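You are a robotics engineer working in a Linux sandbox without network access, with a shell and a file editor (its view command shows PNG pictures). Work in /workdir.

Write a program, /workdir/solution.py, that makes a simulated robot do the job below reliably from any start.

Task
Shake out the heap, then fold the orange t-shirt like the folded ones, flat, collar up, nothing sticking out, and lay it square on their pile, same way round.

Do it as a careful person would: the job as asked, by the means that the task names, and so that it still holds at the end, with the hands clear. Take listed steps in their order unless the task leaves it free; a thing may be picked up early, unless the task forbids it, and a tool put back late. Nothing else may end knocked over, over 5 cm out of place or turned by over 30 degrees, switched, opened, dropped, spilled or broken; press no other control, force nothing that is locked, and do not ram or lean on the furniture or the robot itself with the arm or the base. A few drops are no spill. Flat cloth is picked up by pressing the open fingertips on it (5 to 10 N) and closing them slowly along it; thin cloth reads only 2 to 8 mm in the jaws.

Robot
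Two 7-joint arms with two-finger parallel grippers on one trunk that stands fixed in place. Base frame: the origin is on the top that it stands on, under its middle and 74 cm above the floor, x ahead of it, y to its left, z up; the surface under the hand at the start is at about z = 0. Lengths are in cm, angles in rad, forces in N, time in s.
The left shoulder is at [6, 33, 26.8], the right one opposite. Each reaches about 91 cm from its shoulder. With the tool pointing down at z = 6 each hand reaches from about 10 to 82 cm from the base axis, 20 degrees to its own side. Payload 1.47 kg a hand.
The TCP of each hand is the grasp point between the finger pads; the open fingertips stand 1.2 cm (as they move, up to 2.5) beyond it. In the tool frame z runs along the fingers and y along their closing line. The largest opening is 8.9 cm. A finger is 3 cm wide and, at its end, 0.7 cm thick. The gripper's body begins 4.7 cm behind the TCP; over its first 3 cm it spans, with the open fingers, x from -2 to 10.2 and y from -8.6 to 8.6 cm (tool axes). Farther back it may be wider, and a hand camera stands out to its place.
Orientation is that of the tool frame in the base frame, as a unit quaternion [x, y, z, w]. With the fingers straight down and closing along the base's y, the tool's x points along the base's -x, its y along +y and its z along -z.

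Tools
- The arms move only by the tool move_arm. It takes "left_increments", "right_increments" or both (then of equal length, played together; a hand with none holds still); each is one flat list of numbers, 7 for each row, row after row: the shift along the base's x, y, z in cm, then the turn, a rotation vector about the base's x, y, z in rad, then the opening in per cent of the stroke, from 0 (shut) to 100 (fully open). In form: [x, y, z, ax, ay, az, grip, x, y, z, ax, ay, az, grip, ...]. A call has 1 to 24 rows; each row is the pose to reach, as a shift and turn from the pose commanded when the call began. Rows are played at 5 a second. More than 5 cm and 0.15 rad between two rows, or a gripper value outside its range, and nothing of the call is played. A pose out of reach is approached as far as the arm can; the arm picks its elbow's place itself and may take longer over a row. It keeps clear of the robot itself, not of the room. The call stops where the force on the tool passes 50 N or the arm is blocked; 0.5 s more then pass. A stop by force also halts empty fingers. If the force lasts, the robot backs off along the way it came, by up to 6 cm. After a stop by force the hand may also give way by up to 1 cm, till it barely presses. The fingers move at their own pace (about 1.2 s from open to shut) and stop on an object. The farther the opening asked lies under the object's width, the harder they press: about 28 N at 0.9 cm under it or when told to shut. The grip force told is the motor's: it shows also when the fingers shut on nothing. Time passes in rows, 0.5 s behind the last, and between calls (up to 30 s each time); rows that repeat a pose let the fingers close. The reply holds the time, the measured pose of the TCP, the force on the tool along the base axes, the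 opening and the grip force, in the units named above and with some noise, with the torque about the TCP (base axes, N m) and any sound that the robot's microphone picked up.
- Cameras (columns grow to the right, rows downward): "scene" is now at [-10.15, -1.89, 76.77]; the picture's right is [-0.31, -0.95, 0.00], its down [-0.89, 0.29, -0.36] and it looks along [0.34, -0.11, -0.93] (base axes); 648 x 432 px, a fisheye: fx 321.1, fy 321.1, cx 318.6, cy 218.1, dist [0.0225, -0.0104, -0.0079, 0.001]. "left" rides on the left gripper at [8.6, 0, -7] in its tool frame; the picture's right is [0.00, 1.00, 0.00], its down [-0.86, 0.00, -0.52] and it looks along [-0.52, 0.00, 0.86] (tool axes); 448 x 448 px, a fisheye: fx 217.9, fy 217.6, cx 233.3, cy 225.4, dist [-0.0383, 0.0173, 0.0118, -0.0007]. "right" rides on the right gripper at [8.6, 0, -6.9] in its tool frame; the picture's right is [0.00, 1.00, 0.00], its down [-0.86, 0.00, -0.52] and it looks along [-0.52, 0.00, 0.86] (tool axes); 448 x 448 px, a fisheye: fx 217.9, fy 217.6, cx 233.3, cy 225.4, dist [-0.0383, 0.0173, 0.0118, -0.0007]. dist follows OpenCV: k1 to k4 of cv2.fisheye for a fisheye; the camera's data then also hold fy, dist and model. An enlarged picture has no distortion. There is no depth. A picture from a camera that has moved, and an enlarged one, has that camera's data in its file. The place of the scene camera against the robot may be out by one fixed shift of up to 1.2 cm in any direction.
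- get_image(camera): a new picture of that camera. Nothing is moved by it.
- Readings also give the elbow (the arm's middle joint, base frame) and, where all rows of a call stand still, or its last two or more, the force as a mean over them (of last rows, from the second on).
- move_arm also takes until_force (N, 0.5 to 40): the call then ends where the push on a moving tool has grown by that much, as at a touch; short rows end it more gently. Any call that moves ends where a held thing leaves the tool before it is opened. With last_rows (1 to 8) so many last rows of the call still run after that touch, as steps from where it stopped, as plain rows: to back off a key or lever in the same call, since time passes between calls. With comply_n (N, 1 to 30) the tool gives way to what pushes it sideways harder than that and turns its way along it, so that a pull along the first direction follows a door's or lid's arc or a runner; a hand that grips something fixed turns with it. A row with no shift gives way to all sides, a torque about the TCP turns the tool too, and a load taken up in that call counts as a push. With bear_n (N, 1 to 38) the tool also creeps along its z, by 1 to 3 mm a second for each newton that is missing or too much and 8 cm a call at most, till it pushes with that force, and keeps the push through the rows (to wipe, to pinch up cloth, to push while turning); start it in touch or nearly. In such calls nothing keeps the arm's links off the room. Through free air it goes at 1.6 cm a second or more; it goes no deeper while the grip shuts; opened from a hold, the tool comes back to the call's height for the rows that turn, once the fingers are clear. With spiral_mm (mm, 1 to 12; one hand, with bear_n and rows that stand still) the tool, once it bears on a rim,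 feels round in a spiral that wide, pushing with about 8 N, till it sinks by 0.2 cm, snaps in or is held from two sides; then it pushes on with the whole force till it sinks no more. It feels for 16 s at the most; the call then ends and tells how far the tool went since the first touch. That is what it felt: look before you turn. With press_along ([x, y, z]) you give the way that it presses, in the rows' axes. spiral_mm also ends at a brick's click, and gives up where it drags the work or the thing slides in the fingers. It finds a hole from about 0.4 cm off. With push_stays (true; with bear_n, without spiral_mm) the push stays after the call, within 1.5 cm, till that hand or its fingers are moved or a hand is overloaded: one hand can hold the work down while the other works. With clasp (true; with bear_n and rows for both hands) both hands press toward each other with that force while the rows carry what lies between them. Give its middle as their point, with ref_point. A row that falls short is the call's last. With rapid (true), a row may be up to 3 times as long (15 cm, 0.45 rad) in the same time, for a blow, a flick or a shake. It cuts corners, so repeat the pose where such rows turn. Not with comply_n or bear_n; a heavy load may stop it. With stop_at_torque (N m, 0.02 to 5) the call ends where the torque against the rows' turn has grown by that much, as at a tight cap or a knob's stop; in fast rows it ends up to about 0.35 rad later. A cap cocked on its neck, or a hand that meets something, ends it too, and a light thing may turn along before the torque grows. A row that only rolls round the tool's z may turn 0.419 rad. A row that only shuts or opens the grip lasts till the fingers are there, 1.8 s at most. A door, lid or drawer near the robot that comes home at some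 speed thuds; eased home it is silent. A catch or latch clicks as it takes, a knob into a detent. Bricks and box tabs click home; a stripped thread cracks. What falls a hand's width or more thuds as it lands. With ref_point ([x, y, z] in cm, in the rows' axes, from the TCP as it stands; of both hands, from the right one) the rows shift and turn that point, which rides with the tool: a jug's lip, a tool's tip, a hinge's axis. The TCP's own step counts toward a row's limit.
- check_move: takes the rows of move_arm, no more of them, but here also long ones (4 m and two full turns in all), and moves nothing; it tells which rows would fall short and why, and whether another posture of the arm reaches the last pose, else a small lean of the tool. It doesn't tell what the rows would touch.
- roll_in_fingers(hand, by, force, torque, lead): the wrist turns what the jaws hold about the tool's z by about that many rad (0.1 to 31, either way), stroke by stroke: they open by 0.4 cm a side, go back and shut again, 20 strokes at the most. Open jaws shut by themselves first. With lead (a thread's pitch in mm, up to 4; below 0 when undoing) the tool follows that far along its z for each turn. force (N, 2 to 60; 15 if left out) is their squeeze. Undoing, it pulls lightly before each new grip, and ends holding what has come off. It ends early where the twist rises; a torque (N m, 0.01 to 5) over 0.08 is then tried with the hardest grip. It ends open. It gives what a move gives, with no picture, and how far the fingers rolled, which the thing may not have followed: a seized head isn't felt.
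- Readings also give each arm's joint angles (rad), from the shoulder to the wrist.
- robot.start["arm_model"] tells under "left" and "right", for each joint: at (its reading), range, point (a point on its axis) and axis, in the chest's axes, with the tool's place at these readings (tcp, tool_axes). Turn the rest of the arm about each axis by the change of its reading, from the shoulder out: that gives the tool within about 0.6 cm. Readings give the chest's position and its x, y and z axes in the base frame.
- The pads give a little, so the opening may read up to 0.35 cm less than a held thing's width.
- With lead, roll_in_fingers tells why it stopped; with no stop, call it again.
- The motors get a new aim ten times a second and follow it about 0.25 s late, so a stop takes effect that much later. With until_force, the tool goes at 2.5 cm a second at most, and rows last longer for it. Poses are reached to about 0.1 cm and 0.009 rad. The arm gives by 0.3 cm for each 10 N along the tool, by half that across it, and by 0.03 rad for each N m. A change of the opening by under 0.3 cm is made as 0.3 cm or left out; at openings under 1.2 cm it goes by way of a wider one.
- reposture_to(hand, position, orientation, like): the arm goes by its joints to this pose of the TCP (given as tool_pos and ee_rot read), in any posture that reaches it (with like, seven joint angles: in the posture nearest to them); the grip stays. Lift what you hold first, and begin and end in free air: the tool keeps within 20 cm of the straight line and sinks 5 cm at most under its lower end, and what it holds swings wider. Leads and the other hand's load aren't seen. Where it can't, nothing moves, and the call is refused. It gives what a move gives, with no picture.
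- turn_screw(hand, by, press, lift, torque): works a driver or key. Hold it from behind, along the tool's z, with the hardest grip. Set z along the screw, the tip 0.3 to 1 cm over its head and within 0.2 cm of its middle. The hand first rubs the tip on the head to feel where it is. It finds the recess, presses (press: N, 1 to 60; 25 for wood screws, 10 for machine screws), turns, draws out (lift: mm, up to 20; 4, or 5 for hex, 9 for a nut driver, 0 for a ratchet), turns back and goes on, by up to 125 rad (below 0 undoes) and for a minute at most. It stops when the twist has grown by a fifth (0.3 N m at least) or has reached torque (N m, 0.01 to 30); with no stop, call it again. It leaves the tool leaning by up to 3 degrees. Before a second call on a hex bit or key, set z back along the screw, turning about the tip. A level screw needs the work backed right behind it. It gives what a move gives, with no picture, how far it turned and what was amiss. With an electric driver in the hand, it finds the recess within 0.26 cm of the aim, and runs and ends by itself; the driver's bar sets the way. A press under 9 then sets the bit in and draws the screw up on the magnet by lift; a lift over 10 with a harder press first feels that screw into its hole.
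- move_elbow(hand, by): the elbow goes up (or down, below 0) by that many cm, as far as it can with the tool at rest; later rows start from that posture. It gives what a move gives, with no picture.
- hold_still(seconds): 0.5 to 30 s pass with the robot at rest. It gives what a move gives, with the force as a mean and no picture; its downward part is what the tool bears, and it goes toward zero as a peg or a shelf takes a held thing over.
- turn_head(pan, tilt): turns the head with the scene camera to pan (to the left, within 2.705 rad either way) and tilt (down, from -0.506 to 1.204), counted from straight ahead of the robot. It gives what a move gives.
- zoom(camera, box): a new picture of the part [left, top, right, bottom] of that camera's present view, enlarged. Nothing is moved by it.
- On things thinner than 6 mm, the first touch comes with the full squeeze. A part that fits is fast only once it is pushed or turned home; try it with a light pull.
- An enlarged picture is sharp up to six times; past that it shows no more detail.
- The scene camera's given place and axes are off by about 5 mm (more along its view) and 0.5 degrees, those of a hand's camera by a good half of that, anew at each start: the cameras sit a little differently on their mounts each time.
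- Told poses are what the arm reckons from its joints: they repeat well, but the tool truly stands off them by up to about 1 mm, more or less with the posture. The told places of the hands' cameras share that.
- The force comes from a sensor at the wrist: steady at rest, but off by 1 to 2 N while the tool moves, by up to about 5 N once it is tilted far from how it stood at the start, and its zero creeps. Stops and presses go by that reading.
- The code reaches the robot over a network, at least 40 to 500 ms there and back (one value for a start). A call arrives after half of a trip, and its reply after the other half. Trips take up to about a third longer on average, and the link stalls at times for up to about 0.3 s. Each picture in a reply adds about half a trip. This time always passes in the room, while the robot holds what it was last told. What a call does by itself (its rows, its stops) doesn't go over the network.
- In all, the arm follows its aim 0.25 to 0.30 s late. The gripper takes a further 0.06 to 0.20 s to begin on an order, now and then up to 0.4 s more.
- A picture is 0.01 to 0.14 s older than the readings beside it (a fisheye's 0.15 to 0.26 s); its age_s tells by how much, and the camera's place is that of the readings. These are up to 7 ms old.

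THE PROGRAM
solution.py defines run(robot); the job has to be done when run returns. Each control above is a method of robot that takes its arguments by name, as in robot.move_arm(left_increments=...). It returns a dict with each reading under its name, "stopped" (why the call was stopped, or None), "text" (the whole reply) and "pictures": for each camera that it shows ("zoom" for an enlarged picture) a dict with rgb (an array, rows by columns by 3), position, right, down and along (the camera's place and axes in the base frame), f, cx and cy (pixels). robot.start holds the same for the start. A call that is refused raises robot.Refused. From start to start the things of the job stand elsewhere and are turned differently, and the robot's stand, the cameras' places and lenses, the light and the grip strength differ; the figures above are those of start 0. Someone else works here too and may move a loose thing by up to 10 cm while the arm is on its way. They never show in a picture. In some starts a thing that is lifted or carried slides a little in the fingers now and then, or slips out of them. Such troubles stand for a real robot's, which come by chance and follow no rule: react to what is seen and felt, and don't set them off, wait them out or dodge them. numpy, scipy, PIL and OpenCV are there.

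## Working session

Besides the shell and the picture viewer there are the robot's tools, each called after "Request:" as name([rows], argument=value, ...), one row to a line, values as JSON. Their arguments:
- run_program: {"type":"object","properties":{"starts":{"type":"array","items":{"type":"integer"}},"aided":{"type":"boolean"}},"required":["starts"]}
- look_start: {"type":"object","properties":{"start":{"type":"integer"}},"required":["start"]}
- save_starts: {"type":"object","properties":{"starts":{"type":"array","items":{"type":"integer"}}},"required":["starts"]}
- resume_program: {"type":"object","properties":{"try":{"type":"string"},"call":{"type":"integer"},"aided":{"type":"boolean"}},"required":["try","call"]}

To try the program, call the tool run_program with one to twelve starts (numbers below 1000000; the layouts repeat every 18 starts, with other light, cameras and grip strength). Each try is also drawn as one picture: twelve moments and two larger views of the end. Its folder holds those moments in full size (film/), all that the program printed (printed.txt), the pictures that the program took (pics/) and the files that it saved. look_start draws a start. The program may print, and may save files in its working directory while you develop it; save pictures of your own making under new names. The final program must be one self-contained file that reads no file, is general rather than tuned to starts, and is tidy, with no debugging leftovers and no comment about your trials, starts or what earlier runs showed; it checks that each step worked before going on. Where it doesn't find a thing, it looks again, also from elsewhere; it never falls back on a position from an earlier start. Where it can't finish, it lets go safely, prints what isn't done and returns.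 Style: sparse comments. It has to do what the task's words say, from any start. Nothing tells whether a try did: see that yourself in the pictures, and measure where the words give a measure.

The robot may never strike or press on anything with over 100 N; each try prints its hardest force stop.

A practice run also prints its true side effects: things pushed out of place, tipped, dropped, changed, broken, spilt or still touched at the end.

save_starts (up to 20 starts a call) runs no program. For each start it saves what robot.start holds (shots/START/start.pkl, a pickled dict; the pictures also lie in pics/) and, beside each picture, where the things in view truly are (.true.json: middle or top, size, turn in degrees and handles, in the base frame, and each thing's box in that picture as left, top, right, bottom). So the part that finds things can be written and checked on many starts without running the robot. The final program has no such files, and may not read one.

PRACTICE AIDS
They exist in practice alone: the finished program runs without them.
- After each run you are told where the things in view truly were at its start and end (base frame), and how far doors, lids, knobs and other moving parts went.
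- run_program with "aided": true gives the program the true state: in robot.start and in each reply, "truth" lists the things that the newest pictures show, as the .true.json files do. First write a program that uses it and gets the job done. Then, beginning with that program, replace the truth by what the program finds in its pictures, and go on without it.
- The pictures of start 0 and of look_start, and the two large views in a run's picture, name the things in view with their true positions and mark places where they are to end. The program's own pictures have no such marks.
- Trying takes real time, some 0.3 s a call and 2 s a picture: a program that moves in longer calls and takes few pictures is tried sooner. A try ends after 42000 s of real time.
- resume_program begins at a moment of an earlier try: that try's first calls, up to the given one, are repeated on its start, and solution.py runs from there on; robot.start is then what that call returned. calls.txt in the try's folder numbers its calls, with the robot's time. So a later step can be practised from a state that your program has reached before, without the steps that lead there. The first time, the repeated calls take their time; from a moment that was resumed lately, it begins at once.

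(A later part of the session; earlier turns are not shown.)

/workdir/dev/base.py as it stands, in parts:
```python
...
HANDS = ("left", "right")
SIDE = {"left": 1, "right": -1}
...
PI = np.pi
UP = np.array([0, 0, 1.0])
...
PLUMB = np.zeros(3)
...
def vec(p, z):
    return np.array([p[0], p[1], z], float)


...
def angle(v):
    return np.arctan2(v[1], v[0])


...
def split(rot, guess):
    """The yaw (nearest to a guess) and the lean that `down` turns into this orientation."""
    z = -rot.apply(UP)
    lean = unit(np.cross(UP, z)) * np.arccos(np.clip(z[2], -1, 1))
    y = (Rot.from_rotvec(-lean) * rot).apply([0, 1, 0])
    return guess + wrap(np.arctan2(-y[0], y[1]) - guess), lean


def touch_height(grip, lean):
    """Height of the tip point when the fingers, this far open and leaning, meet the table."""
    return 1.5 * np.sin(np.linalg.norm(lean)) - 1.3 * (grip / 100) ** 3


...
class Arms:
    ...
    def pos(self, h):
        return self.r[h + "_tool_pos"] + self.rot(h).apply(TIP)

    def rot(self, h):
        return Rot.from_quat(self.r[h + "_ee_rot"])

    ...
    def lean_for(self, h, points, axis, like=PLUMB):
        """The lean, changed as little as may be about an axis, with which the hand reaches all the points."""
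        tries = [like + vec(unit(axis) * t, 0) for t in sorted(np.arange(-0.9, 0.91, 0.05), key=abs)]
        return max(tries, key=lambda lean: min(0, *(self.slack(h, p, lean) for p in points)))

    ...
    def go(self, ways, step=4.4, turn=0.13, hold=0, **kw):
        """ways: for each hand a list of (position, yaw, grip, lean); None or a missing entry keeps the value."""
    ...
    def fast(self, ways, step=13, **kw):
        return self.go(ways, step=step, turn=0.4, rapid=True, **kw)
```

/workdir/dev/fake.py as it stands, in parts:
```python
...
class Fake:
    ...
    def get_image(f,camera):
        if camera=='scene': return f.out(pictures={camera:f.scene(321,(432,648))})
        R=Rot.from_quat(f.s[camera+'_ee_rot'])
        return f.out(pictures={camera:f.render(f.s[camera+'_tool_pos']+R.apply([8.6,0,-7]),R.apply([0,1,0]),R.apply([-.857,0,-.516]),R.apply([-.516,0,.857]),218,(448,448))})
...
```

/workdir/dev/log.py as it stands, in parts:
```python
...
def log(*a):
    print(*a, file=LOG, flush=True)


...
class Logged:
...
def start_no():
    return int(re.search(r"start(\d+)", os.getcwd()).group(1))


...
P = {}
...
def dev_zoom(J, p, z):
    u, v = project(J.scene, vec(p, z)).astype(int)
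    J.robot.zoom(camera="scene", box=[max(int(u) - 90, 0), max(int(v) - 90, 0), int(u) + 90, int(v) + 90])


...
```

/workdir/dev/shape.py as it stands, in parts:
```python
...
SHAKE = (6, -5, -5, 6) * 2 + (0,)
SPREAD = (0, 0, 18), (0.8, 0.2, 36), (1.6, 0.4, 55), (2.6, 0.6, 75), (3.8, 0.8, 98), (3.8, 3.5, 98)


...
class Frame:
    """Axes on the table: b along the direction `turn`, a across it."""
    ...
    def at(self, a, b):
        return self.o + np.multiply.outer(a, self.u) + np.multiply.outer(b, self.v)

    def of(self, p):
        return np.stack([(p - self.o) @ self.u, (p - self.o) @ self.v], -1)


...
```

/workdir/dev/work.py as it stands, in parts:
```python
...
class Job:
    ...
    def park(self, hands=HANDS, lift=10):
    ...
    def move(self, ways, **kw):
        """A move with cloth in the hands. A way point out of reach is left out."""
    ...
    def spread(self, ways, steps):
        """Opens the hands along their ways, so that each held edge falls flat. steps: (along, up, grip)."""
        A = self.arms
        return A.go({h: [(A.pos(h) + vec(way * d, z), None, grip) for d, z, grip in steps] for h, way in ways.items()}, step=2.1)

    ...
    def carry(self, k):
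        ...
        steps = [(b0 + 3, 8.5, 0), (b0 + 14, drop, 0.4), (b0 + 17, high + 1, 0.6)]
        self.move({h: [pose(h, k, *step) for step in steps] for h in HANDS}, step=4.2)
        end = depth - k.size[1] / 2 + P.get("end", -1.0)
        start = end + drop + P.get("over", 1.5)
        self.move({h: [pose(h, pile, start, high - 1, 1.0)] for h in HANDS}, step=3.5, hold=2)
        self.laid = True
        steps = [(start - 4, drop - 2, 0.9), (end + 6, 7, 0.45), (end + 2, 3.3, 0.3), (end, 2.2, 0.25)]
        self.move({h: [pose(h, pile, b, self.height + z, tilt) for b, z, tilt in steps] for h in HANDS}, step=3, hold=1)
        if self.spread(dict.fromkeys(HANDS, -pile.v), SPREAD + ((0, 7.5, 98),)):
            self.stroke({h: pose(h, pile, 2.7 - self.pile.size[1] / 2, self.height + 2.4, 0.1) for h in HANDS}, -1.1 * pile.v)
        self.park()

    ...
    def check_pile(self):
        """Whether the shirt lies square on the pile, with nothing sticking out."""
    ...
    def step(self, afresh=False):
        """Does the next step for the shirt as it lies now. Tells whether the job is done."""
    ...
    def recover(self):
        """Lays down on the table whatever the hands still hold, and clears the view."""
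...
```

```bash
cd /workdir && cat > dev/exp5.py <<'E'


def run(robot):
    J = Job(Logged(robot))
    A, R = J.arms, J.robot
    V = dict(VARIANT)
    log("P", V)
    height = J.height = 4.1
    l, r = A.pos("left"), A.pos("right")
    f = Frame((l + r)[:2] / 2, angle(l - r) - PI / 2)
    across, drop = np.linalg.norm((l - r)[:2]) / 2, l[2] - height - 3
    base = {h: Rot.from_rotvec(vec(-f.u, 0)) * A.rot(h) for h in HANDS}
    log("base", {h: [np.round(v, 2) for v in split(base[h], A.yaw[h])] for h in HANDS}, "drop", drop, "across", across)
    end = -drop - 1.5
    pile = PILES[start_no() % 18]

    def pose(h, b, z, tilt):
        yaw, lean = split(Rot.from_rotvec(vec(f.u * tilt, 0)) * base[h], A.yaw[h])
        p = vec(f.at(-SIDE[h] * across, b), z + 0.45 * (h == "right" and z < height + 4))
        return p, yaw, None, A.lean_for(h, [p, p - vec(4 * f.v, 0)], f.u, lean)

    def snap(tag, cams=("left", "right")):
        for c in cams:
            R.get_image(camera=c)
        t = next((t for t in R.truth or [] if "corners" in t), None)
        if t:
            c = np.array(t["corners"])
            log("SNAP", tag, "centre", pile.of(np.array(t["centre"][:2])).round(1), "corners", np.c_[pile.of(c[:, :2]), c[:, 2]].round(1).tolist(), "neck", pile.of(np.array(t["neck"][:2])).round(1), "top", t["top_z"], "hands", [pile.of(A.pos(h)[:2]).round(1).tolist() for h in HANDS])

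    try:
        snap("hanging")
        steps = V.get("steps") or [(-4, drop - 2, 0.9), (end + 6, 7, 0.45), (end + 2, 3.3, 0.3), (end, 2.2, 0.25)]
        J.move({h: [pose(h, b, height + z, tilt) for b, z, tilt in steps] for h in HANDS}, step=3, hold=1)
        snap("laid")
        for part in V.get("spread", [SPREAD + ((0, 7.5, 98),)]):
            J.spread(dict.fromkeys(HANDS, -f.v), part)
            snap("spread")
        if V.get("stroke", 1):
            b = f.of(pile.at(0, 2.7 - 11.4))[1]
            poses = {h: pose(h, b, height + 2.4, 0.1) for h in HANDS}
            A.go({h: [(p + 7 * UP, yaw, None, lean), (None, None, 3), (p,)] for h, (p, yaw, _, lean) in poses.items()}, step=3.6)
            snap("down")
            A.go({h: [(None,)] * 4 for h in poses}, bear_n=3)
            snap("pressed")
            A.go({h: [(A.pos(h) + vec(-1.1 * f.v, 0),)] for h in poses}, step=0.5, bear_n=3)
            snap("stroked")
            A.go({h: [(A.pos(h) + 4 * UP,)] for h in poses})
            snap("lifted")
        J.park()
        snap("parked", ["scene"])
        A.fast({"left": [(vec(pile.o - [5, 0], 29), PI, None, PLUMB)]}, hold=2)
        snap("above", ["left"])
    except Exception:
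        import traceback
        log(traceback.format_exc())


PILES = {3: Frame((46.5, 38.9), np.radians(-10)), 5: Frame((47.3, 39.7), np.radians(3)), 11: Frame((47.6, 37.0), np.radians(-1))}
VARIANT = {}
E
cat dev/base.py dev/log.py dev/shape.py dev/work.py dev/exp5.py > solution.py; python3 -c "import ast;ast.parse(open('solution.py').read())"; sed -n 53,58p runs/021_start381/calls.txt; sed -n 53,58p runs/021_start383/calls.txt
```

```text
53 108.2 s move_arm
54 110.8 s move_arm
55 114.7 s move_arm
56 117.8 s move_arm
57 120.9 s move_arm
58 124.3 s move_arm
53 115.7 s move_arm
54 118.4 s move_arm
55 122.5 s move_arm
56 125.7 s move_arm
57 128.7 s move_arm
58 132.9 s move_arm
```

Request:
resume_program(try="021_start381", call=55, aided=true)

```text
start 381: the program ran to its end; ended at 144 s after 26 calls; force stops 0; side effects: none; picture: runs/022_start381/film.png
truly, at the start (base frame, cm): orange t-shirt middle [37.1, -2.2, 0.2], its own corners (two of the hem, then the upper outer ends) [[63.2, 15.8, 0.2], [62.9, -20.7, 0.3], [24.2, -29.5, 0.3], [24.7, 25.4, 0.3]], the middle of its top edge [14.7, -2.0, 0.2], 100% lying open; folded orange t-shirt middle [46.5, 38.9, 3.1], turned 80.0 degrees; folded orange t-shirt middle [45.7, 40.5, 1.0], turned 77.0 degrees
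truly, at the end (base frame, cm): orange t-shirt middle [42.8, 43.2, 4.7], its own corners (two of the hem, then the upper outer ends) [[32.7, 38.0, 3.4], [32.8, 46.4, 1.2], [39.0, 43.7, 4.6], [40.0, 48.2, 5.6]], the middle of its top edge [32.9, 42.3, 0.8], 26% lying open; folded orange t-shirt middle [46.5, 38.9, 3.1], turned 80.0 degrees; folded orange t-shirt middle [45.7, 40.5, 1.0], turned 77.0 degrees
```

```bash
cd /workdir; ls -t runs | head -3; cut -c1-330 runs/$(ls -t runs | head -1)/log.txt | grep -v get_image
```

```text
022_start381
021_start381
021_start382
P {}
base {'left': [np.float64(4.49), array([ 0., -0.,  0.])], 'right': [np.float64(-1.79), array([ 0.29, -0.07,  0.  ])]} drop 17.665571858792205 across 7.882593293892398
SNAP hanging centre [ 0.5 14.4] corners [[10.4, 18.1, 8.4], [-8.4, 20.2, 10.2], [-9.2, 9.9, 26.2], [10.5, 10.0, 25.6]] neck [ 0.4 10.4] top 27.2 hands [[-7.6, 12.3], [8.2, 11.6]]
#3 move:move_arm t=118.3 (+3.6, real 110/127) | l [40.6, 48.6, 8.7] F[0, -1, 0] o0.72 g20 j3=-0.6 | r [37.0, 32.4, 9.0] F[0, 0, 0] o0.61 g14 j3=2.6  
SNAP laid centre [-0.3  1.2] corners [[9.9, 12.3, 5.4], [-10.5, 12.3, 5.7], [-10.7, -8.1, 7.3], [9.8, -8.2, 8.2]] neck [-0.5 -9. ] top 9.7 hands [[-8.5, -6.9], [7.3, -7.6]]
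#6 spread:move_arm t=121.9 (+3.6, real 79/226) | l [40.6, 48.5, 16.2] F[0, -1, 0] o8.71 g0 j3=-0.4 | r [37.0, 32.4, 16.6] F[-1, 0, 0] o8.75 g0 j3=2.5  
SNAP spread centre [-3.6 -4.4] corners [[9.0, -12.9, 3.8], [3.9, 8.8, 5.6], [-15.0, 4.3, 1.9], [-10.9, -16.5, 0.9]] neck [ -1. -14.] top 7.0 hands [[-8.4, -6.8], [7.3, -7.6]]
#9 run:move_arm t=125.9 (+4.0, real 21/260) | l [39.6, 48.8, 9.0] F[0, 0, 0] o0.22 g0 j3=-0.4 | r [36.0, 32.7, 9.4] F[0, 0, 0] o0.25 g0 j3=2.7  
SNAP down centre [-3.6 -4.4] corners [[9.0, -12.9, 3.8], [3.9, 8.8, 5.6], [-15.0, 4.3, 1.8], [-10.9, -16.5, 0.9]] neck [ -1. -14.] top 7.0 hands [[-8.5, -8.3], [7.2, -8.9]]
#12 run:move_arm t=127.9 (+2.0, real 25/290) | l [39.6, 48.8, 8.6] F[0, -1, 0] o0.22 g0 j3=-0.4 | r [36.1, 32.8, 8.8] F[0, 0, 0] o0.25 g0 j3=2.7  
SNAP pressed centre [-3.6 -4.4] corners [[9.0, -12.9, 3.8], [3.9, 8.8, 5.6], [-15.0, 4.3, 1.8], [-10.9, -16.5, 0.9]] neck [ -1. -14.] top 7.0 hands [[-8.6, -8.3], [7.1, -8.9]]
#15 run:move_arm t=129.7 (+1.8, real 33/336) | l [38.5, 49.0, 8.2] F[0, -1, 0] o0.22 g0 j3=-0.4 | r [35.1, 33.1, 8.5] F[0, 0, 0] o0.25 g0 j3=2.7  
SNAP stroked centre [-3.6 -4.4] corners [[9.0, -12.9, 3.8], [3.9, 8.8, 5.6], [-15.0, 4.3, 1.9], [-10.9, -16.5, 0.8]] neck [ -1. -14.] top 7.0 hands [[-8.6, -9.3], [7.0, -9.9]]
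#18 run:move_arm t=131.9 (+2.2, real 32/382) | l [38.6, 49.0, 12.2] F[0, 0, 0] o0.22 g0 j3=-0.4 | r [35.2, 33.1, 12.4] F[0, 0, 0] o0.25 g0 j3=2.6  
SNAP lifted centre [-3.6 -4.4] corners [[9.0, -12.9, 3.8], [3.9, 8.8, 5.6], [-15.0, 4.3, 1.8], [-10.9, -16.5, 0.8]] neck [ -1. -14.] top 7.0 hands [[-8.6, -9.3], [6.9, -9.9]]
#21 park:move_arm t=135.5 (+3.6, real 10/396) | l [29.0, 46.0, 30.5] F[0, 0, 0] o4.39 g0 j3=-0.4 | r [29.0, -46.0, 30.6] F[0, 0, 0] o4.39 g0 j3=2.4  
#22 reposture:reposture_to t=137.1 (+1.6, real 6/402) | l [29.0, 46.0, 30.5] F[0, 0, 0] o4.39 g0 j3=-0.0 | r [28.9, -46.0, 30.6] F[0, 0, 0] o4.39 g0 j3=2.4  
#23 reposture:reposture_to t=142.2 (+5.1, real 22/424) | l [29.0, 46.0, 30.5] F[0, 0, 0] o4.39 g0 j3=-0.0 | r [29.0, -46.0, 30.6] F[0, 0, 0] o4.39 g0 j3=-0.0  
SNAP parked centre [-3.6 -4.4] corners [[9.0, -12.9, 3.8], [3.9, 8.8, 5.6], [-15.0, 4.3, 1.8], [-10.9, -16.5, 0.8]] neck [ -1. -14.] top 7.0 hands [[-3.9, -18.5], [86.6, -2.5]]
#25 run:move_arm t=144.2 (+2.0, real 6/433) | l [41.6, 38.9, 31.5] F[0, 0, 0] o4.39 g0 j3=0.2 | r [29.0, -46.0, 30.6] F[0, 0, 0] o4.39 g0 j3=-0.0  
SNAP above centre [-3.6 -4.4] corners [[9.0, -12.9, 3.8], [3.9, 8.8, 5.6], [-15.0, 4.3, 1.8], [-10.9, -16.5, 0.8]] neck [ -1. -14.] top 7.0 hands [[0.9, -4.9], [86.6, -2.5]]
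```

```bash
cd /workdir && cat > dev/v.sh <<'E'
#!/bin/sh
cd /workdir; cat dev/base.py dev/log.py dev/shape.py dev/work.py dev/exp5.py > solution.py; echo "VARIANT = $1" >> solution.py
E
cat > dev/show.sh <<'E'
#!/bin/sh
cd /workdir; d=runs/$(ls runs | sort | tail -1); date; echo $d; cut -c1-300 $d/log.txt | grep -v get_image
python3 - $d <<'P'
import sys,glob,cv2,numpy as np
d=sys.argv[1]; rows=[]
for c in ('left','right'):
    fs=[f for f in sorted(glob.glob(d+f'/pics/*_{c}.png')) if '/000_' not in f][1:8]
    rows.append([cv2.resize(cv2.imread(f)[90:400,70:380],(280,280)) for f in fs])
n=max(map(len,rows))
if n: cv2.imwrite('pics/m.png',np.vstack([np.hstack(r+[np.zeros((280,280,3),np.uint8)]*(n-len(r))) for r in rows]))
P
E
python3 - <<'E'
p='/workdir/dev/exp5.py'; t=open(p).read()
t=t.replace('''        J.park()
        snap("parked", ["scene"])
''','''        if V.get("quit"):
            return
        J.park()
        snap("parked", ["scene"])
''')
open(p,'w').write(t)
E
sh dev/v.sh "dict(stroke=0, quit=1, spread=[((0,0,18),), ((0.8,0.2,36),(1.6,0.4,55)), ((1,0.2,75),), ((1.2,0.2,98),), ((0,2.7,98),), ((-3.8,4,98),)])"
```

```text
(no output)
```

Request:
resume_program(try="021_start381", call=55, aided=true)

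```text
start 381: the program ran to its end; ended at 130 s after 23 calls; force stops 0; side effects: none; picture: runs/023_start381/film.png
truly, at the start (base frame, cm): orange t-shirt middle [37.1, -2.2, 0.2], its own corners (two of the hem, then the upper outer ends) [[63.2, 15.8, 0.2], [62.9, -20.7, 0.3], [24.2, -29.5, 0.3], [24.7, 25.4, 0.3]], the middle of its top edge [14.7, -2.0, 0.2], 100% lying open; folded orange t-shirt middle [46.5, 38.9, 3.1], turned 80.0 degrees; folded orange t-shirt middle [45.7, 40.5, 1.0], turned 77.0 degrees
truly, at the end (base frame, cm): orange t-shirt middle [42.7, 43.2, 4.7], its own corners (two of the hem, then the upper outer ends) [[32.7, 38.1, 3.2], [32.8, 46.4, 1.2], [38.9, 43.7, 4.6], [39.9, 48.2, 5.6]], the middle of its top edge [32.8, 42.3, 0.7], 26% lying open; folded orange t-shirt middle [46.5, 38.9, 3.1], turned 80.0 degrees; folded orange t-shirt middle [45.7, 40.5, 1.0], turned 77.0 degrees
```

```bash
sh /workdir/dev/show.sh
```

```text
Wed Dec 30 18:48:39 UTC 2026
runs/023_start381
P {'stroke': 0, 'quit': 1, 'spread': [((0, 0, 18),), ((0.8, 0.2, 36), (1.6, 0.4, 55)), ((1, 0.2, 75),), ((1.2, 0.2, 98),), ((0, 2.7, 98),), ((-3.8, 4, 98),)]}
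base {'left': [np.float64(4.49), array([ 0., -0.,  0.])], 'right': [np.float64(-1.79), array([ 0.29, -0.07,  0.  ])]} drop 17.665571858792205 across 7.882593293892398
SNAP hanging centre [ 0.5 14.4] corners [[10.4, 18.1, 8.4], [-8.4, 20.2, 10.2], [-9.2, 9.9, 26.2], [10.5, 10.0, 25.6]] neck [ 0.4 10.4] top 27.2 hands [[-7.6, 12.3], [8.2, 11.6]]
#3 move:move_arm t=118.3 (+3.6, real 86/101) | l [40.6, 48.6, 8.7] F[0, -1, 0] o0.72 g20 j3=-0.6 | r [37.0, 32.4, 9.0] F[0, 0, 0] o0.61 g14 j3=2.6  
SNAP laid centre [-0.3  1.2] corners [[9.9, 12.3, 5.4], [-10.5, 12.3, 5.7], [-10.7, -8.1, 7.3], [9.8, -8.2, 8.2]] neck [-0.5 -9. ] top 9.7 hands [[-8.5, -6.9], [7.3, -7.6]]
#6 spread:move_arm t=120.1 (+1.8, real 42/163) | l [40.6, 48.6, 8.8] F[0, -1, 0] o1.58 g0 j3=-0.6 | r [37.0, 32.4, 9.0] F[0, 0, 0] o1.58 g0 j3=2.6  
SNAP spread centre [-0.3  1.2] corners [[9.9, 12.3, 5.2], [-10.5, 12.4, 5.6], [-10.5, -8.6, 7.0], [9.8, -8.7, 7.9]] neck [-0.5 -9.4] top 9.4 hands [[-8.5, -6.8], [7.3, -7.6]]
#9 spread:move_arm t=121.8 (+1.7, real 38/216) | l [39.0, 48.9, 9.2] F[1, -1, -1] o4.93 g0 j3=-0.6 | r [35.5, 32.8, 9.5] F[0, 0, 0] o4.93 g0 j3=2.6  
SNAP spread centre [-1.2 -0.3] corners [[8.2, 11.8, 5.4], [-12.1, 10.0, 5.3], [-10.4, -11.9, 7.1], [10.0, -10.3, 5.2]] neck [ -0.5 -12.6] top 9.3 hands [[-8.5, -8.5], [7.3, -9.1]]
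#12 spread:move_arm t=123.7 (+1.9, real 52/287) | l [38.1, 49.1, 9.3] F[0, -1, 0] o6.7 g0 j3=-0.6 | r [34.5, 33.0, 9.6] F[0, 0, 0] o6.73 g0 j3=2.6  
SNAP spread centre [-1.9 -1.7] corners [[6.5, 11.0, 5.4], [-13.6, 7.9, 5.0], [-10.5, -13.9, 7.4], [10.0, -10.9, 5.1]] neck [ -0.5 -13.8] top 9.5 hands [[-8.5, -9.4], [7.2, -10.2]]
#15 spread:move_arm t=125.6 (+1.9, real 45/346) | l [36.9, 49.3, 9.5] F[0, -1, -1] o8.68 g0 j3=-0.6 | r [33.3, 33.3, 9.9] F[0, 0, 0] o8.71 g0 j3=2.6  
SNAP spread centre [-3.  -3.7] corners [[9.6, -12.2, 4.5], [4.5, 9.6, 5.4], [-15.3, 5.0, 4.1], [-10.6, -16.2, 8.0]] neck [ -0.8 -15.7] top 9.9 hands [[-8.6, -10.6], [7.1, -11.4]]
#18 spread:move_arm t=127.2 (+1.6, real 29/391) | l [36.9, 49.4, 12.3] F[0, 0, 0] o8.68 g0 j3=-0.5 | r [33.3, 33.2, 12.6] F[0, 0, 0] o8.71 g0 j3=2.5  
SNAP spread centre [-3.6 -4.5] corners [[8.9, -13.0, 3.6], [3.9, 8.7, 5.5], [-15.0, 4.1, 2.0], [-10.9, -16.6, 0.9]] neck [ -1. -14.] top 7.0 hands [[-8.6, -10.6], [7.2, -11.4]]
#21 spread:move_arm t=129.1 (+1.9, real 23/425) | l [40.6, 48.5, 16.3] F[0, -1, 0] o8.68 g0 j3=-0.4 | r [37.0, 32.4, 16.6] F[0, 0, 0] o8.71 g0 j3=2.5  
SNAP spread centre [-3.6 -4.5] corners [[8.9, -13.0, 3.6], [3.9, 8.7, 5.6], [-15.0, 4.2, 1.9], [-10.9, -16.6, 0.9]] neck [ -1.  -14.1] top 7.0 hands [[-8.4, -6.8], [7.3, -7.6]]
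```

View /workdir/pics/m.png

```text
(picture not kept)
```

```bash
cd /workdir && sh dev/v.sh "dict(stroke=1, spread=[((0,0,18),(0.6,0.3,36),(1.0,1.0,50),(1.0,3.5,50),(0,7.5,50))])"
```

```text
(no output)
```

Request:
resume_program(try="021_start381", call=55, aided=true)

```text
start 381: the program ran to its end; ended at 142 s after 26 calls; force stops 0; side effects: none; picture: runs/024_start381/film.png
truly, at the start (base frame, cm): orange t-shirt middle [37.1, -2.2, 0.2], its own corners (two of the hem, then the upper outer ends) [[63.2, 15.8, 0.2], [62.9, -20.7, 0.3], [24.2, -29.5, 0.3], [24.7, 25.4, 0.3]], the middle of its top edge [14.7, -2.0, 0.2], 100% lying open; folded orange t-shirt middle [46.5, 38.9, 3.1], turned 80.0 degrees; folded orange t-shirt middle [45.7, 40.5, 1.0], turned 77.0 degrees
truly, at the end (base frame, cm): orange t-shirt middle [46.1, 40.8, 5.2], its own corners (two of the hem, then the upper outer ends) [[35.3, 37.6, 5.4], [35.7, 46.6, 5.1], [42.5, 42.2, 4.7], [44.2, 46.1, 5.5]], the middle of its top edge [34.3, 42.4, 3.6], 28% lying open; folded orange t-shirt middle [46.5, 38.9, 3.1], turned 80.0 degrees; folded orange t-shirt middle [45.7, 40.5, 1.0], turned 77.0 degrees
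```

```bash
sh /workdir/dev/show.sh
```

```text
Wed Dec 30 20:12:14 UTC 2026
runs/024_start381
P {'stroke': 1, 'spread': [((0, 0, 18), (0.6, 0.3, 36), (1.0, 1.0, 50), (1.0, 3.5, 50), (0, 7.5, 50))]}
base {'left': [np.float64(4.49), array([ 0., -0.,  0.])], 'right': [np.float64(-1.79), array([ 0.29, -0.07,  0.  ])]} drop 17.665571858792205 across 7.882593293892398
SNAP hanging centre [ 0.5 14.4] corners [[10.4, 18.1, 8.4], [-8.4, 20.2, 10.2], [-9.2, 9.9, 26.2], [10.5, 10.0, 25.6]] neck [ 0.4 10.4] top 27.2 hands [[-7.6, 12.3], [8.2, 11.6]]
#3 move:move_arm t=118.2 (+3.5, real 142/157) | l [40.6, 48.5, 8.7] F[0, -1, 0] o0.72 g20 j3=-0.6 | r [37.0, 32.5, 9.0] F[0, 0, 0] o0.61 g14 j3=2.6  
SNAP laid centre [-0.3  1.2] corners [[9.8, 12.3, 5.5], [-10.5, 12.3, 5.8], [-10.7, -8.1, 7.2], [9.8, -8.2, 8.2]] neck [-0.5 -9. ] top 9.6 hands [[-8.4, -6.9], [7.3, -7.6]]
#6 spread:move_arm t=121.3 (+3.1, real 80/261) | l [40.6, 48.6, 16.2] F[0, -1, 0] o4.43 g0 j3=-0.4 | r [37.1, 32.4, 16.5] F[0, 0, 0] o4.43 g0 j3=2.5  
SNAP spread centre [-1.8 -0.7] corners [[8.0, 11.2, 5.5], [-12.4, 10.2, 4.9], [-11.4, -12.5, 4.6], [9.3, -11.1, 4.7]] neck [ -1.3 -12.6] top 7.0 hands [[-8.5, -6.8], [7.3, -7.5]]
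#9 run:move_arm t=125.5 (+4.2, real 36/311) | l [39.5, 48.7, 9.0] F[0, -1, 0] o0.32 g0 j3=-0.4 | r [35.9, 32.8, 9.4] F[0, 0, 0] o0.29 g0 j3=2.7  
SNAP down centre [-1.8 -0.7] corners [[8.0, 11.2, 5.5], [-12.4, 10.2, 4.9], [-11.4, -12.5, 4.6], [9.3, -11.1, 4.7]] neck [ -1.3 -12.6] top 7.0 hands [[-8.4, -8.3], [7.1, -9.1]]
#12 run:move_arm t=127.5 (+2.0, real 29/345) | l [39.6, 48.7, 8.5] F[0, 0, 0] o0.32 g0 j3=-0.4 | r [36.0, 32.9, 9.0] F[0, 0, 0] o0.29 g0 j3=2.7  
SNAP pressed centre [-1.8 -0.7] corners [[8.0, 11.2, 5.5], [-12.4, 10.2, 4.9], [-11.4, -12.5, 4.7], [9.3, -11.2, 4.7]] neck [ -1.3 -12.6] top 7.0 hands [[-8.5, -8.2], [7.0, -9.0]]
#15 run:move_arm t=129.4 (+1.9, real 39/402) | l [38.6, 49.0, 8.2] F[0, -1, 0] o0.32 g0 j3=-0.4 | r [35.0, 33.3, 8.5] F[0, 0, 0] o0.29 g0 j3=2.7  
SNAP stroked centre [-1.8 -0.7] corners [[8.0, 11.2, 5.5], [-12.4, 10.2, 4.9], [-11.4, -12.5, 4.4], [9.3, -11.2, 4.5]] neck [ -1.3 -12.6] top 7.0 hands [[-8.5, -9.3], [6.8, -10.1]]
#18 run:move_arm t=130.7 (+1.3, real 29/445) | l [38.6, 49.0, 12.1] F[0, 0, 0] o0.32 g0 j3=-0.4 | r [34.9, 33.3, 12.5] F[0, 0, 0] o0.29 g0 j3=2.6  
SNAP lifted centre [-1.8 -0.7] corners [[8.0, 11.2, 5.5], [-12.4, 10.2, 4.9], [-11.4, -12.5, 4.6], [9.3, -11.2, 4.6]] neck [ -1.3 -12.6] top 7.0 hands [[-8.6, -9.3], [6.8, -10.2]]
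#21 park:move_arm t=133.7 (+3.0, real 8/462) | l [29.0, 45.9, 30.6] F[0, -1, 1] o4.46 g0 j3=-0.4 | r [29.1, -46.0, 30.6] F[0, 0, 0] o4.39 g0 j3=2.4  
#22 reposture:reposture_to t=135.3 (+1.6, real 6/469) | l [29.0, 46.0, 30.5] F[0, 0, 0] o4.46 g0 j3=-0.0 | r [29.0, -46.0, 30.6] F[0, 0, 0] o4.39 g0 j3=2.4  
#23 reposture:reposture_to t=139.9 (+4.6, real 13/482) | l [29.0, 46.0, 30.5] F[0, 0, 0] o4.46 g0 j3=-0.0 | r [28.9, -45.9, 30.5] F[0, 0, 0] o4.39 g0 j3=-0.0  
SNAP parked centre [-1.8 -0.7] corners [[8.0, 11.2, 5.5], [-12.4, 10.2, 4.9], [-11.4, -12.5, 4.6], [9.3, -11.2, 4.6]] neck [ -1.3 -12.6] top 7.0 hands [[-4.0, -18.5], [86.6, -2.6]]
#25 run:move_arm t=141.6 (+1.7, real 5/489) | l [41.5, 38.9, 31.5] F[0, 0, 0] o4.46 g0 j3=0.2 | r [28.9, -46.0, 30.6] F[0, 0, 0] o4.39 g0 j3=-0.0  
SNAP above centre [-1.8 -0.7] corners [[8.0, 11.2, 5.5], [-12.4, 10.2, 4.9], [-11.4, -12.5, 4.6], [9.3, -11.2, 4.6]] neck [ -1.3 -12.6] top 7.0 hands [[0.9, -4.9], [86.6, -2.6]]
```

View /workdir/pics/m.png

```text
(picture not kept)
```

```bash
cd /workdir && sh dev/v.sh "dict(stroke=1, spread=[((0,0,18),(0.3,0.9,30),(0.5,2.4,38),(0.5,4.4,44),(0,7.5,50))])"
```

```text
(no output)
```

Request:
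resume_program(try="021_start381", call=55, aided=true)

```text
start 381: the program ran to its end; ended at 141 s after 26 calls; force stops 0; side effects: none; picture: runs/025_start381/film.png
truly, at the start (base frame, cm): orange t-shirt middle [37.1, -2.2, 0.2], its own corners (two of the hem, then the upper outer ends) [[63.2, 15.8, 0.2], [62.9, -20.7, 0.3], [24.2, -29.5, 0.3], [24.7, 25.4, 0.3]], the middle of its top edge [14.7, -2.0, 0.2], 100% lying open; folded orange t-shirt middle [46.5, 38.9, 3.1], turned 80.0 degrees; folded orange t-shirt middle [45.7, 40.5, 1.0], turned 77.0 degrees
truly, at the end (base frame, cm): orange t-shirt middle [46.3, 40.5, 5.2], its own corners (two of the hem, then the upper outer ends) [[35.4, 37.5, 5.4], [36.0, 46.6, 5.0], [43.2, 42.5, 4.7], [44.5, 45.9, 5.6]], the middle of its top edge [34.5, 42.3, 3.6], 28% lying open; folded orange t-shirt middle [46.5, 38.9, 3.1], turned 80.0 degrees; folded orange t-shirt middle [45.7, 40.5, 1.0], turned 77.0 degrees
```

```bash
sh /workdir/dev/show.sh | grep -v "^#"
```

```text
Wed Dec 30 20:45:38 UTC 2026
runs/025_start381
P {'stroke': 1, 'spread': [((0, 0, 18), (0.3, 0.9, 30), (0.5, 2.4, 38), (0.5, 4.4, 44), (0, 7.5, 50))]}
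base {'left': [np.float64(4.49), array([ 0., -0.,  0.])], 'right': [np.float64(-1.79), array([ 0.29, -0.07,  0.  ])]} drop 17.665571858792205 across 7.882593293892398
SNAP hanging centre [ 0.5 14.4] corners [[10.4, 18.1, 8.4], [-8.4, 20.2, 10.2], [-9.2, 9.9, 26.2], [10.5, 10.0, 25.6]] neck [ 0.4 10.4] top 27.2 hands [[-7.6, 12.3], [8.2, 11.6]]
SNAP laid centre [-0.3  1.2] corners [[9.9, 12.3, 5.5], [-10.5, 12.3, 5.8], [-10.7, -8.1, 7.2], [9.8, -8.2, 8.3]] neck [-0.5 -9. ] top 9.6 hands [[-8.4, -6.8], [7.3, -7.6]]
SNAP spread centre [-1.5 -0.5] corners [[8.3, 11.3, 5.5], [-12.0, 10.6, 5.1], [-11.4, -12.1, 5.0], [9.3, -10.9, 4.8]] neck [ -1.3 -12.4] top 7.0 hands [[-8.4, -6.8], [7.3, -7.6]]
SNAP down centre [-1.5 -0.5] corners [[8.3, 11.3, 5.5], [-12.0, 10.6, 5.1], [-11.4, -12.1, 5.0], [9.3, -10.9, 4.8]] neck [ -1.3 -12.4] top 7.0 hands [[-8.5, -8.3], [7.3, -9.0]]
SNAP pressed centre [-1.5 -0.5] corners [[8.3, 11.3, 5.5], [-12.0, 10.6, 5.1], [-11.4, -12.1, 4.9], [9.3, -10.9, 4.7]] neck [ -1.3 -12.4] top 7.0 hands [[-8.5, -8.2], [7.2, -8.9]]
SNAP stroked centre [-1.5 -0.5] corners [[8.3, 11.2, 5.6], [-12.0, 10.6, 5.1], [-11.4, -12.2, 4.4], [9.3, -10.9, 4.4]] neck [ -1.3 -12.4] top 7.0 hands [[-8.6, -9.3], [6.9, -10.1]]
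SNAP lifted centre [-1.5 -0.5] corners [[8.3, 11.2, 5.5], [-12.0, 10.6, 5.1], [-11.4, -12.1, 4.8], [9.3, -10.9, 4.7]] neck [ -1.3 -12.4] top 7.0 hands [[-8.6, -9.3], [6.9, -10.1]]
SNAP parked centre [-1.5 -0.5] corners [[8.3, 11.2, 5.5], [-12.0, 10.6, 5.1], [-11.4, -12.1, 4.8], [9.3, -10.9, 4.7]] neck [ -1.3 -12.4] top 7.0 hands [[-4.0, -18.5], [86.6, -2.5]]
SNAP above centre [-1.5 -0.5] corners [[8.3, 11.2, 5.5], [-12.0, 10.6, 5.1], [-11.4, -12.1, 4.8], [9.3, -10.9, 4.7]] neck [ -1.3 -12.4] top 7.0 hands [[0.9, -4.9], [86.7, -2.5]]
```

View /workdir/pics/m.png

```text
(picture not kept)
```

```bash
cd /workdir && python3 - <<'E'
w=open('dev/work.py').read()
a='SPREAD + ((0, 7.5, 98),)):'
assert w.count(a)==1
w=w.replace(a,'P.get("release", SLIP_OUT)):\n            dev_top(self, "released")  #dev')
open('dev/work.py','w').write(w)
s=open('dev/shape.py').read()
a='(3.8, 0.8, 98), (3.8, 3.5, 98)\n'
assert s.count(a)==1
s=s.replace(a,a+'SLIP_OUT = (0, 0, 18), (0.3, 0.9, 30), (0.5, 2.4, 38), (0.5, 4.4, 44), (0, 7.5, 50)\n')
open('dev/shape.py','w').write(s)
open('dev/log.py','a').write('''

def dev_top(J, tag):
    J.robot.get_image(camera="left")
    t = next((t for t in J.robot.truth or [] if "corners" in t), None)
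    if t:
        c, pile = np.array(t["corners"]), J.pile
        log("SNAP", tag, "centre", pile.of(np.array(t["centre"][:2])).round(1), "corners", pile.of(c[:, :2]).round(1).tolist(), "neck", pile.of(np.array(t["neck"][:2])).round(1), "top", t["top_z"], "mid", t["centre"][2])
''')
E
cat > dev/exp6.py <<'E'


A2 = (0, 0, 18), (0.6, 0.3, 36), (1.0, 1.0, 50), (1.0, 3.5, 50), (0, 7.5, 50)
VARIANTS = {k: dict(release=A2) for k in (398, 401, 407, 409, 411, 413)}
VARIANTS[2] = dict(steps=4)


def pat(J, a, b, grip, wide, force):
    A, p = J.arms, J.pile.at(a, b)
    A.fast({"left": [(vec(p, J.height + 9), PI + J.pile.turn, grip, PLUMB)]}, hold=1)
    A.go({"left": [(vec(p, J.height + 2.6 + touch_height(grip, PLUMB)),)]}, step=3.3)
    A.go({"left": [(None,)] * 4}, bear_n=force)
    if wide != grip:
        A.go({"left": [(None, None, wide)]}, bear_n=force)
    A.go({"left": [(A.pos("left") + 5 * UP,)]})
    A.fast({"left": [(vec(J.pile.o - [5, 0], 29), PI, None, PLUMB)]}, hold=2)


def run(robot):
    P.update(VARIANTS.get(start_no(), {}))
    log("P", P)
    J = Job(Logged(robot))
    misses = 0
    try:
        for n in range(P.get("steps", 7)):
            try:
                if misses:
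                    J.recover()
                J.step()
                misses = 0
                if J.laid:
                    log("ok", J.check_pile())
                    dev_top(J, "stroked")
                    dev_zoom(J, J.pile.o, 4)
                    pat(J, 0, -4, 3, 55, 3)
                    dev_top(J, "collar")
                    pat(J, 0, 9.3, 90, 90, 6)
                    dev_top(J, "fold")
                    return
            except (Retry, robot.Refused) as e:
                log("RETRY", e)
                misses += 1
    except Exception:
        import traceback
        log(traceback.format_exc())
E
cat dev/base.py dev/log.py dev/shape.py dev/work.py dev/exp6.py > solution.py; python3 dev/fake.py 2; grep -E "Traceback|Error|RETRY|REACH" /tmp/dry_start2/log.txt; cat dev/fake4.py
```

```text
import sys,re
src=open('/workdir/dev/fake.py').read().replace('S.run(Fake())','')
exec(src)
S.dev_look=lambda *a:None
S.P.update(S.VARIANTS.get(K,{}))
J=S.Job(S.Logged(Fake()))
for h in S.HANDS: J.reset_arm(h)
J.survey("pile"); J.look(); J.register=lambda pts:dict.fromkeys(pts,0)
J.frame=S.Frame((0,0),0); J.frame.hem=0
f=S.Frame((30,-6),0); k=S.Packet(S.paint(f.at(np.array([-10.5,10.5,10.5,-10.5]),np.array([0,0,24,24]))),f.at(0,17))
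k.lay((42,-6),J.pile.turn); J.carry(k); J.check_pile()
```

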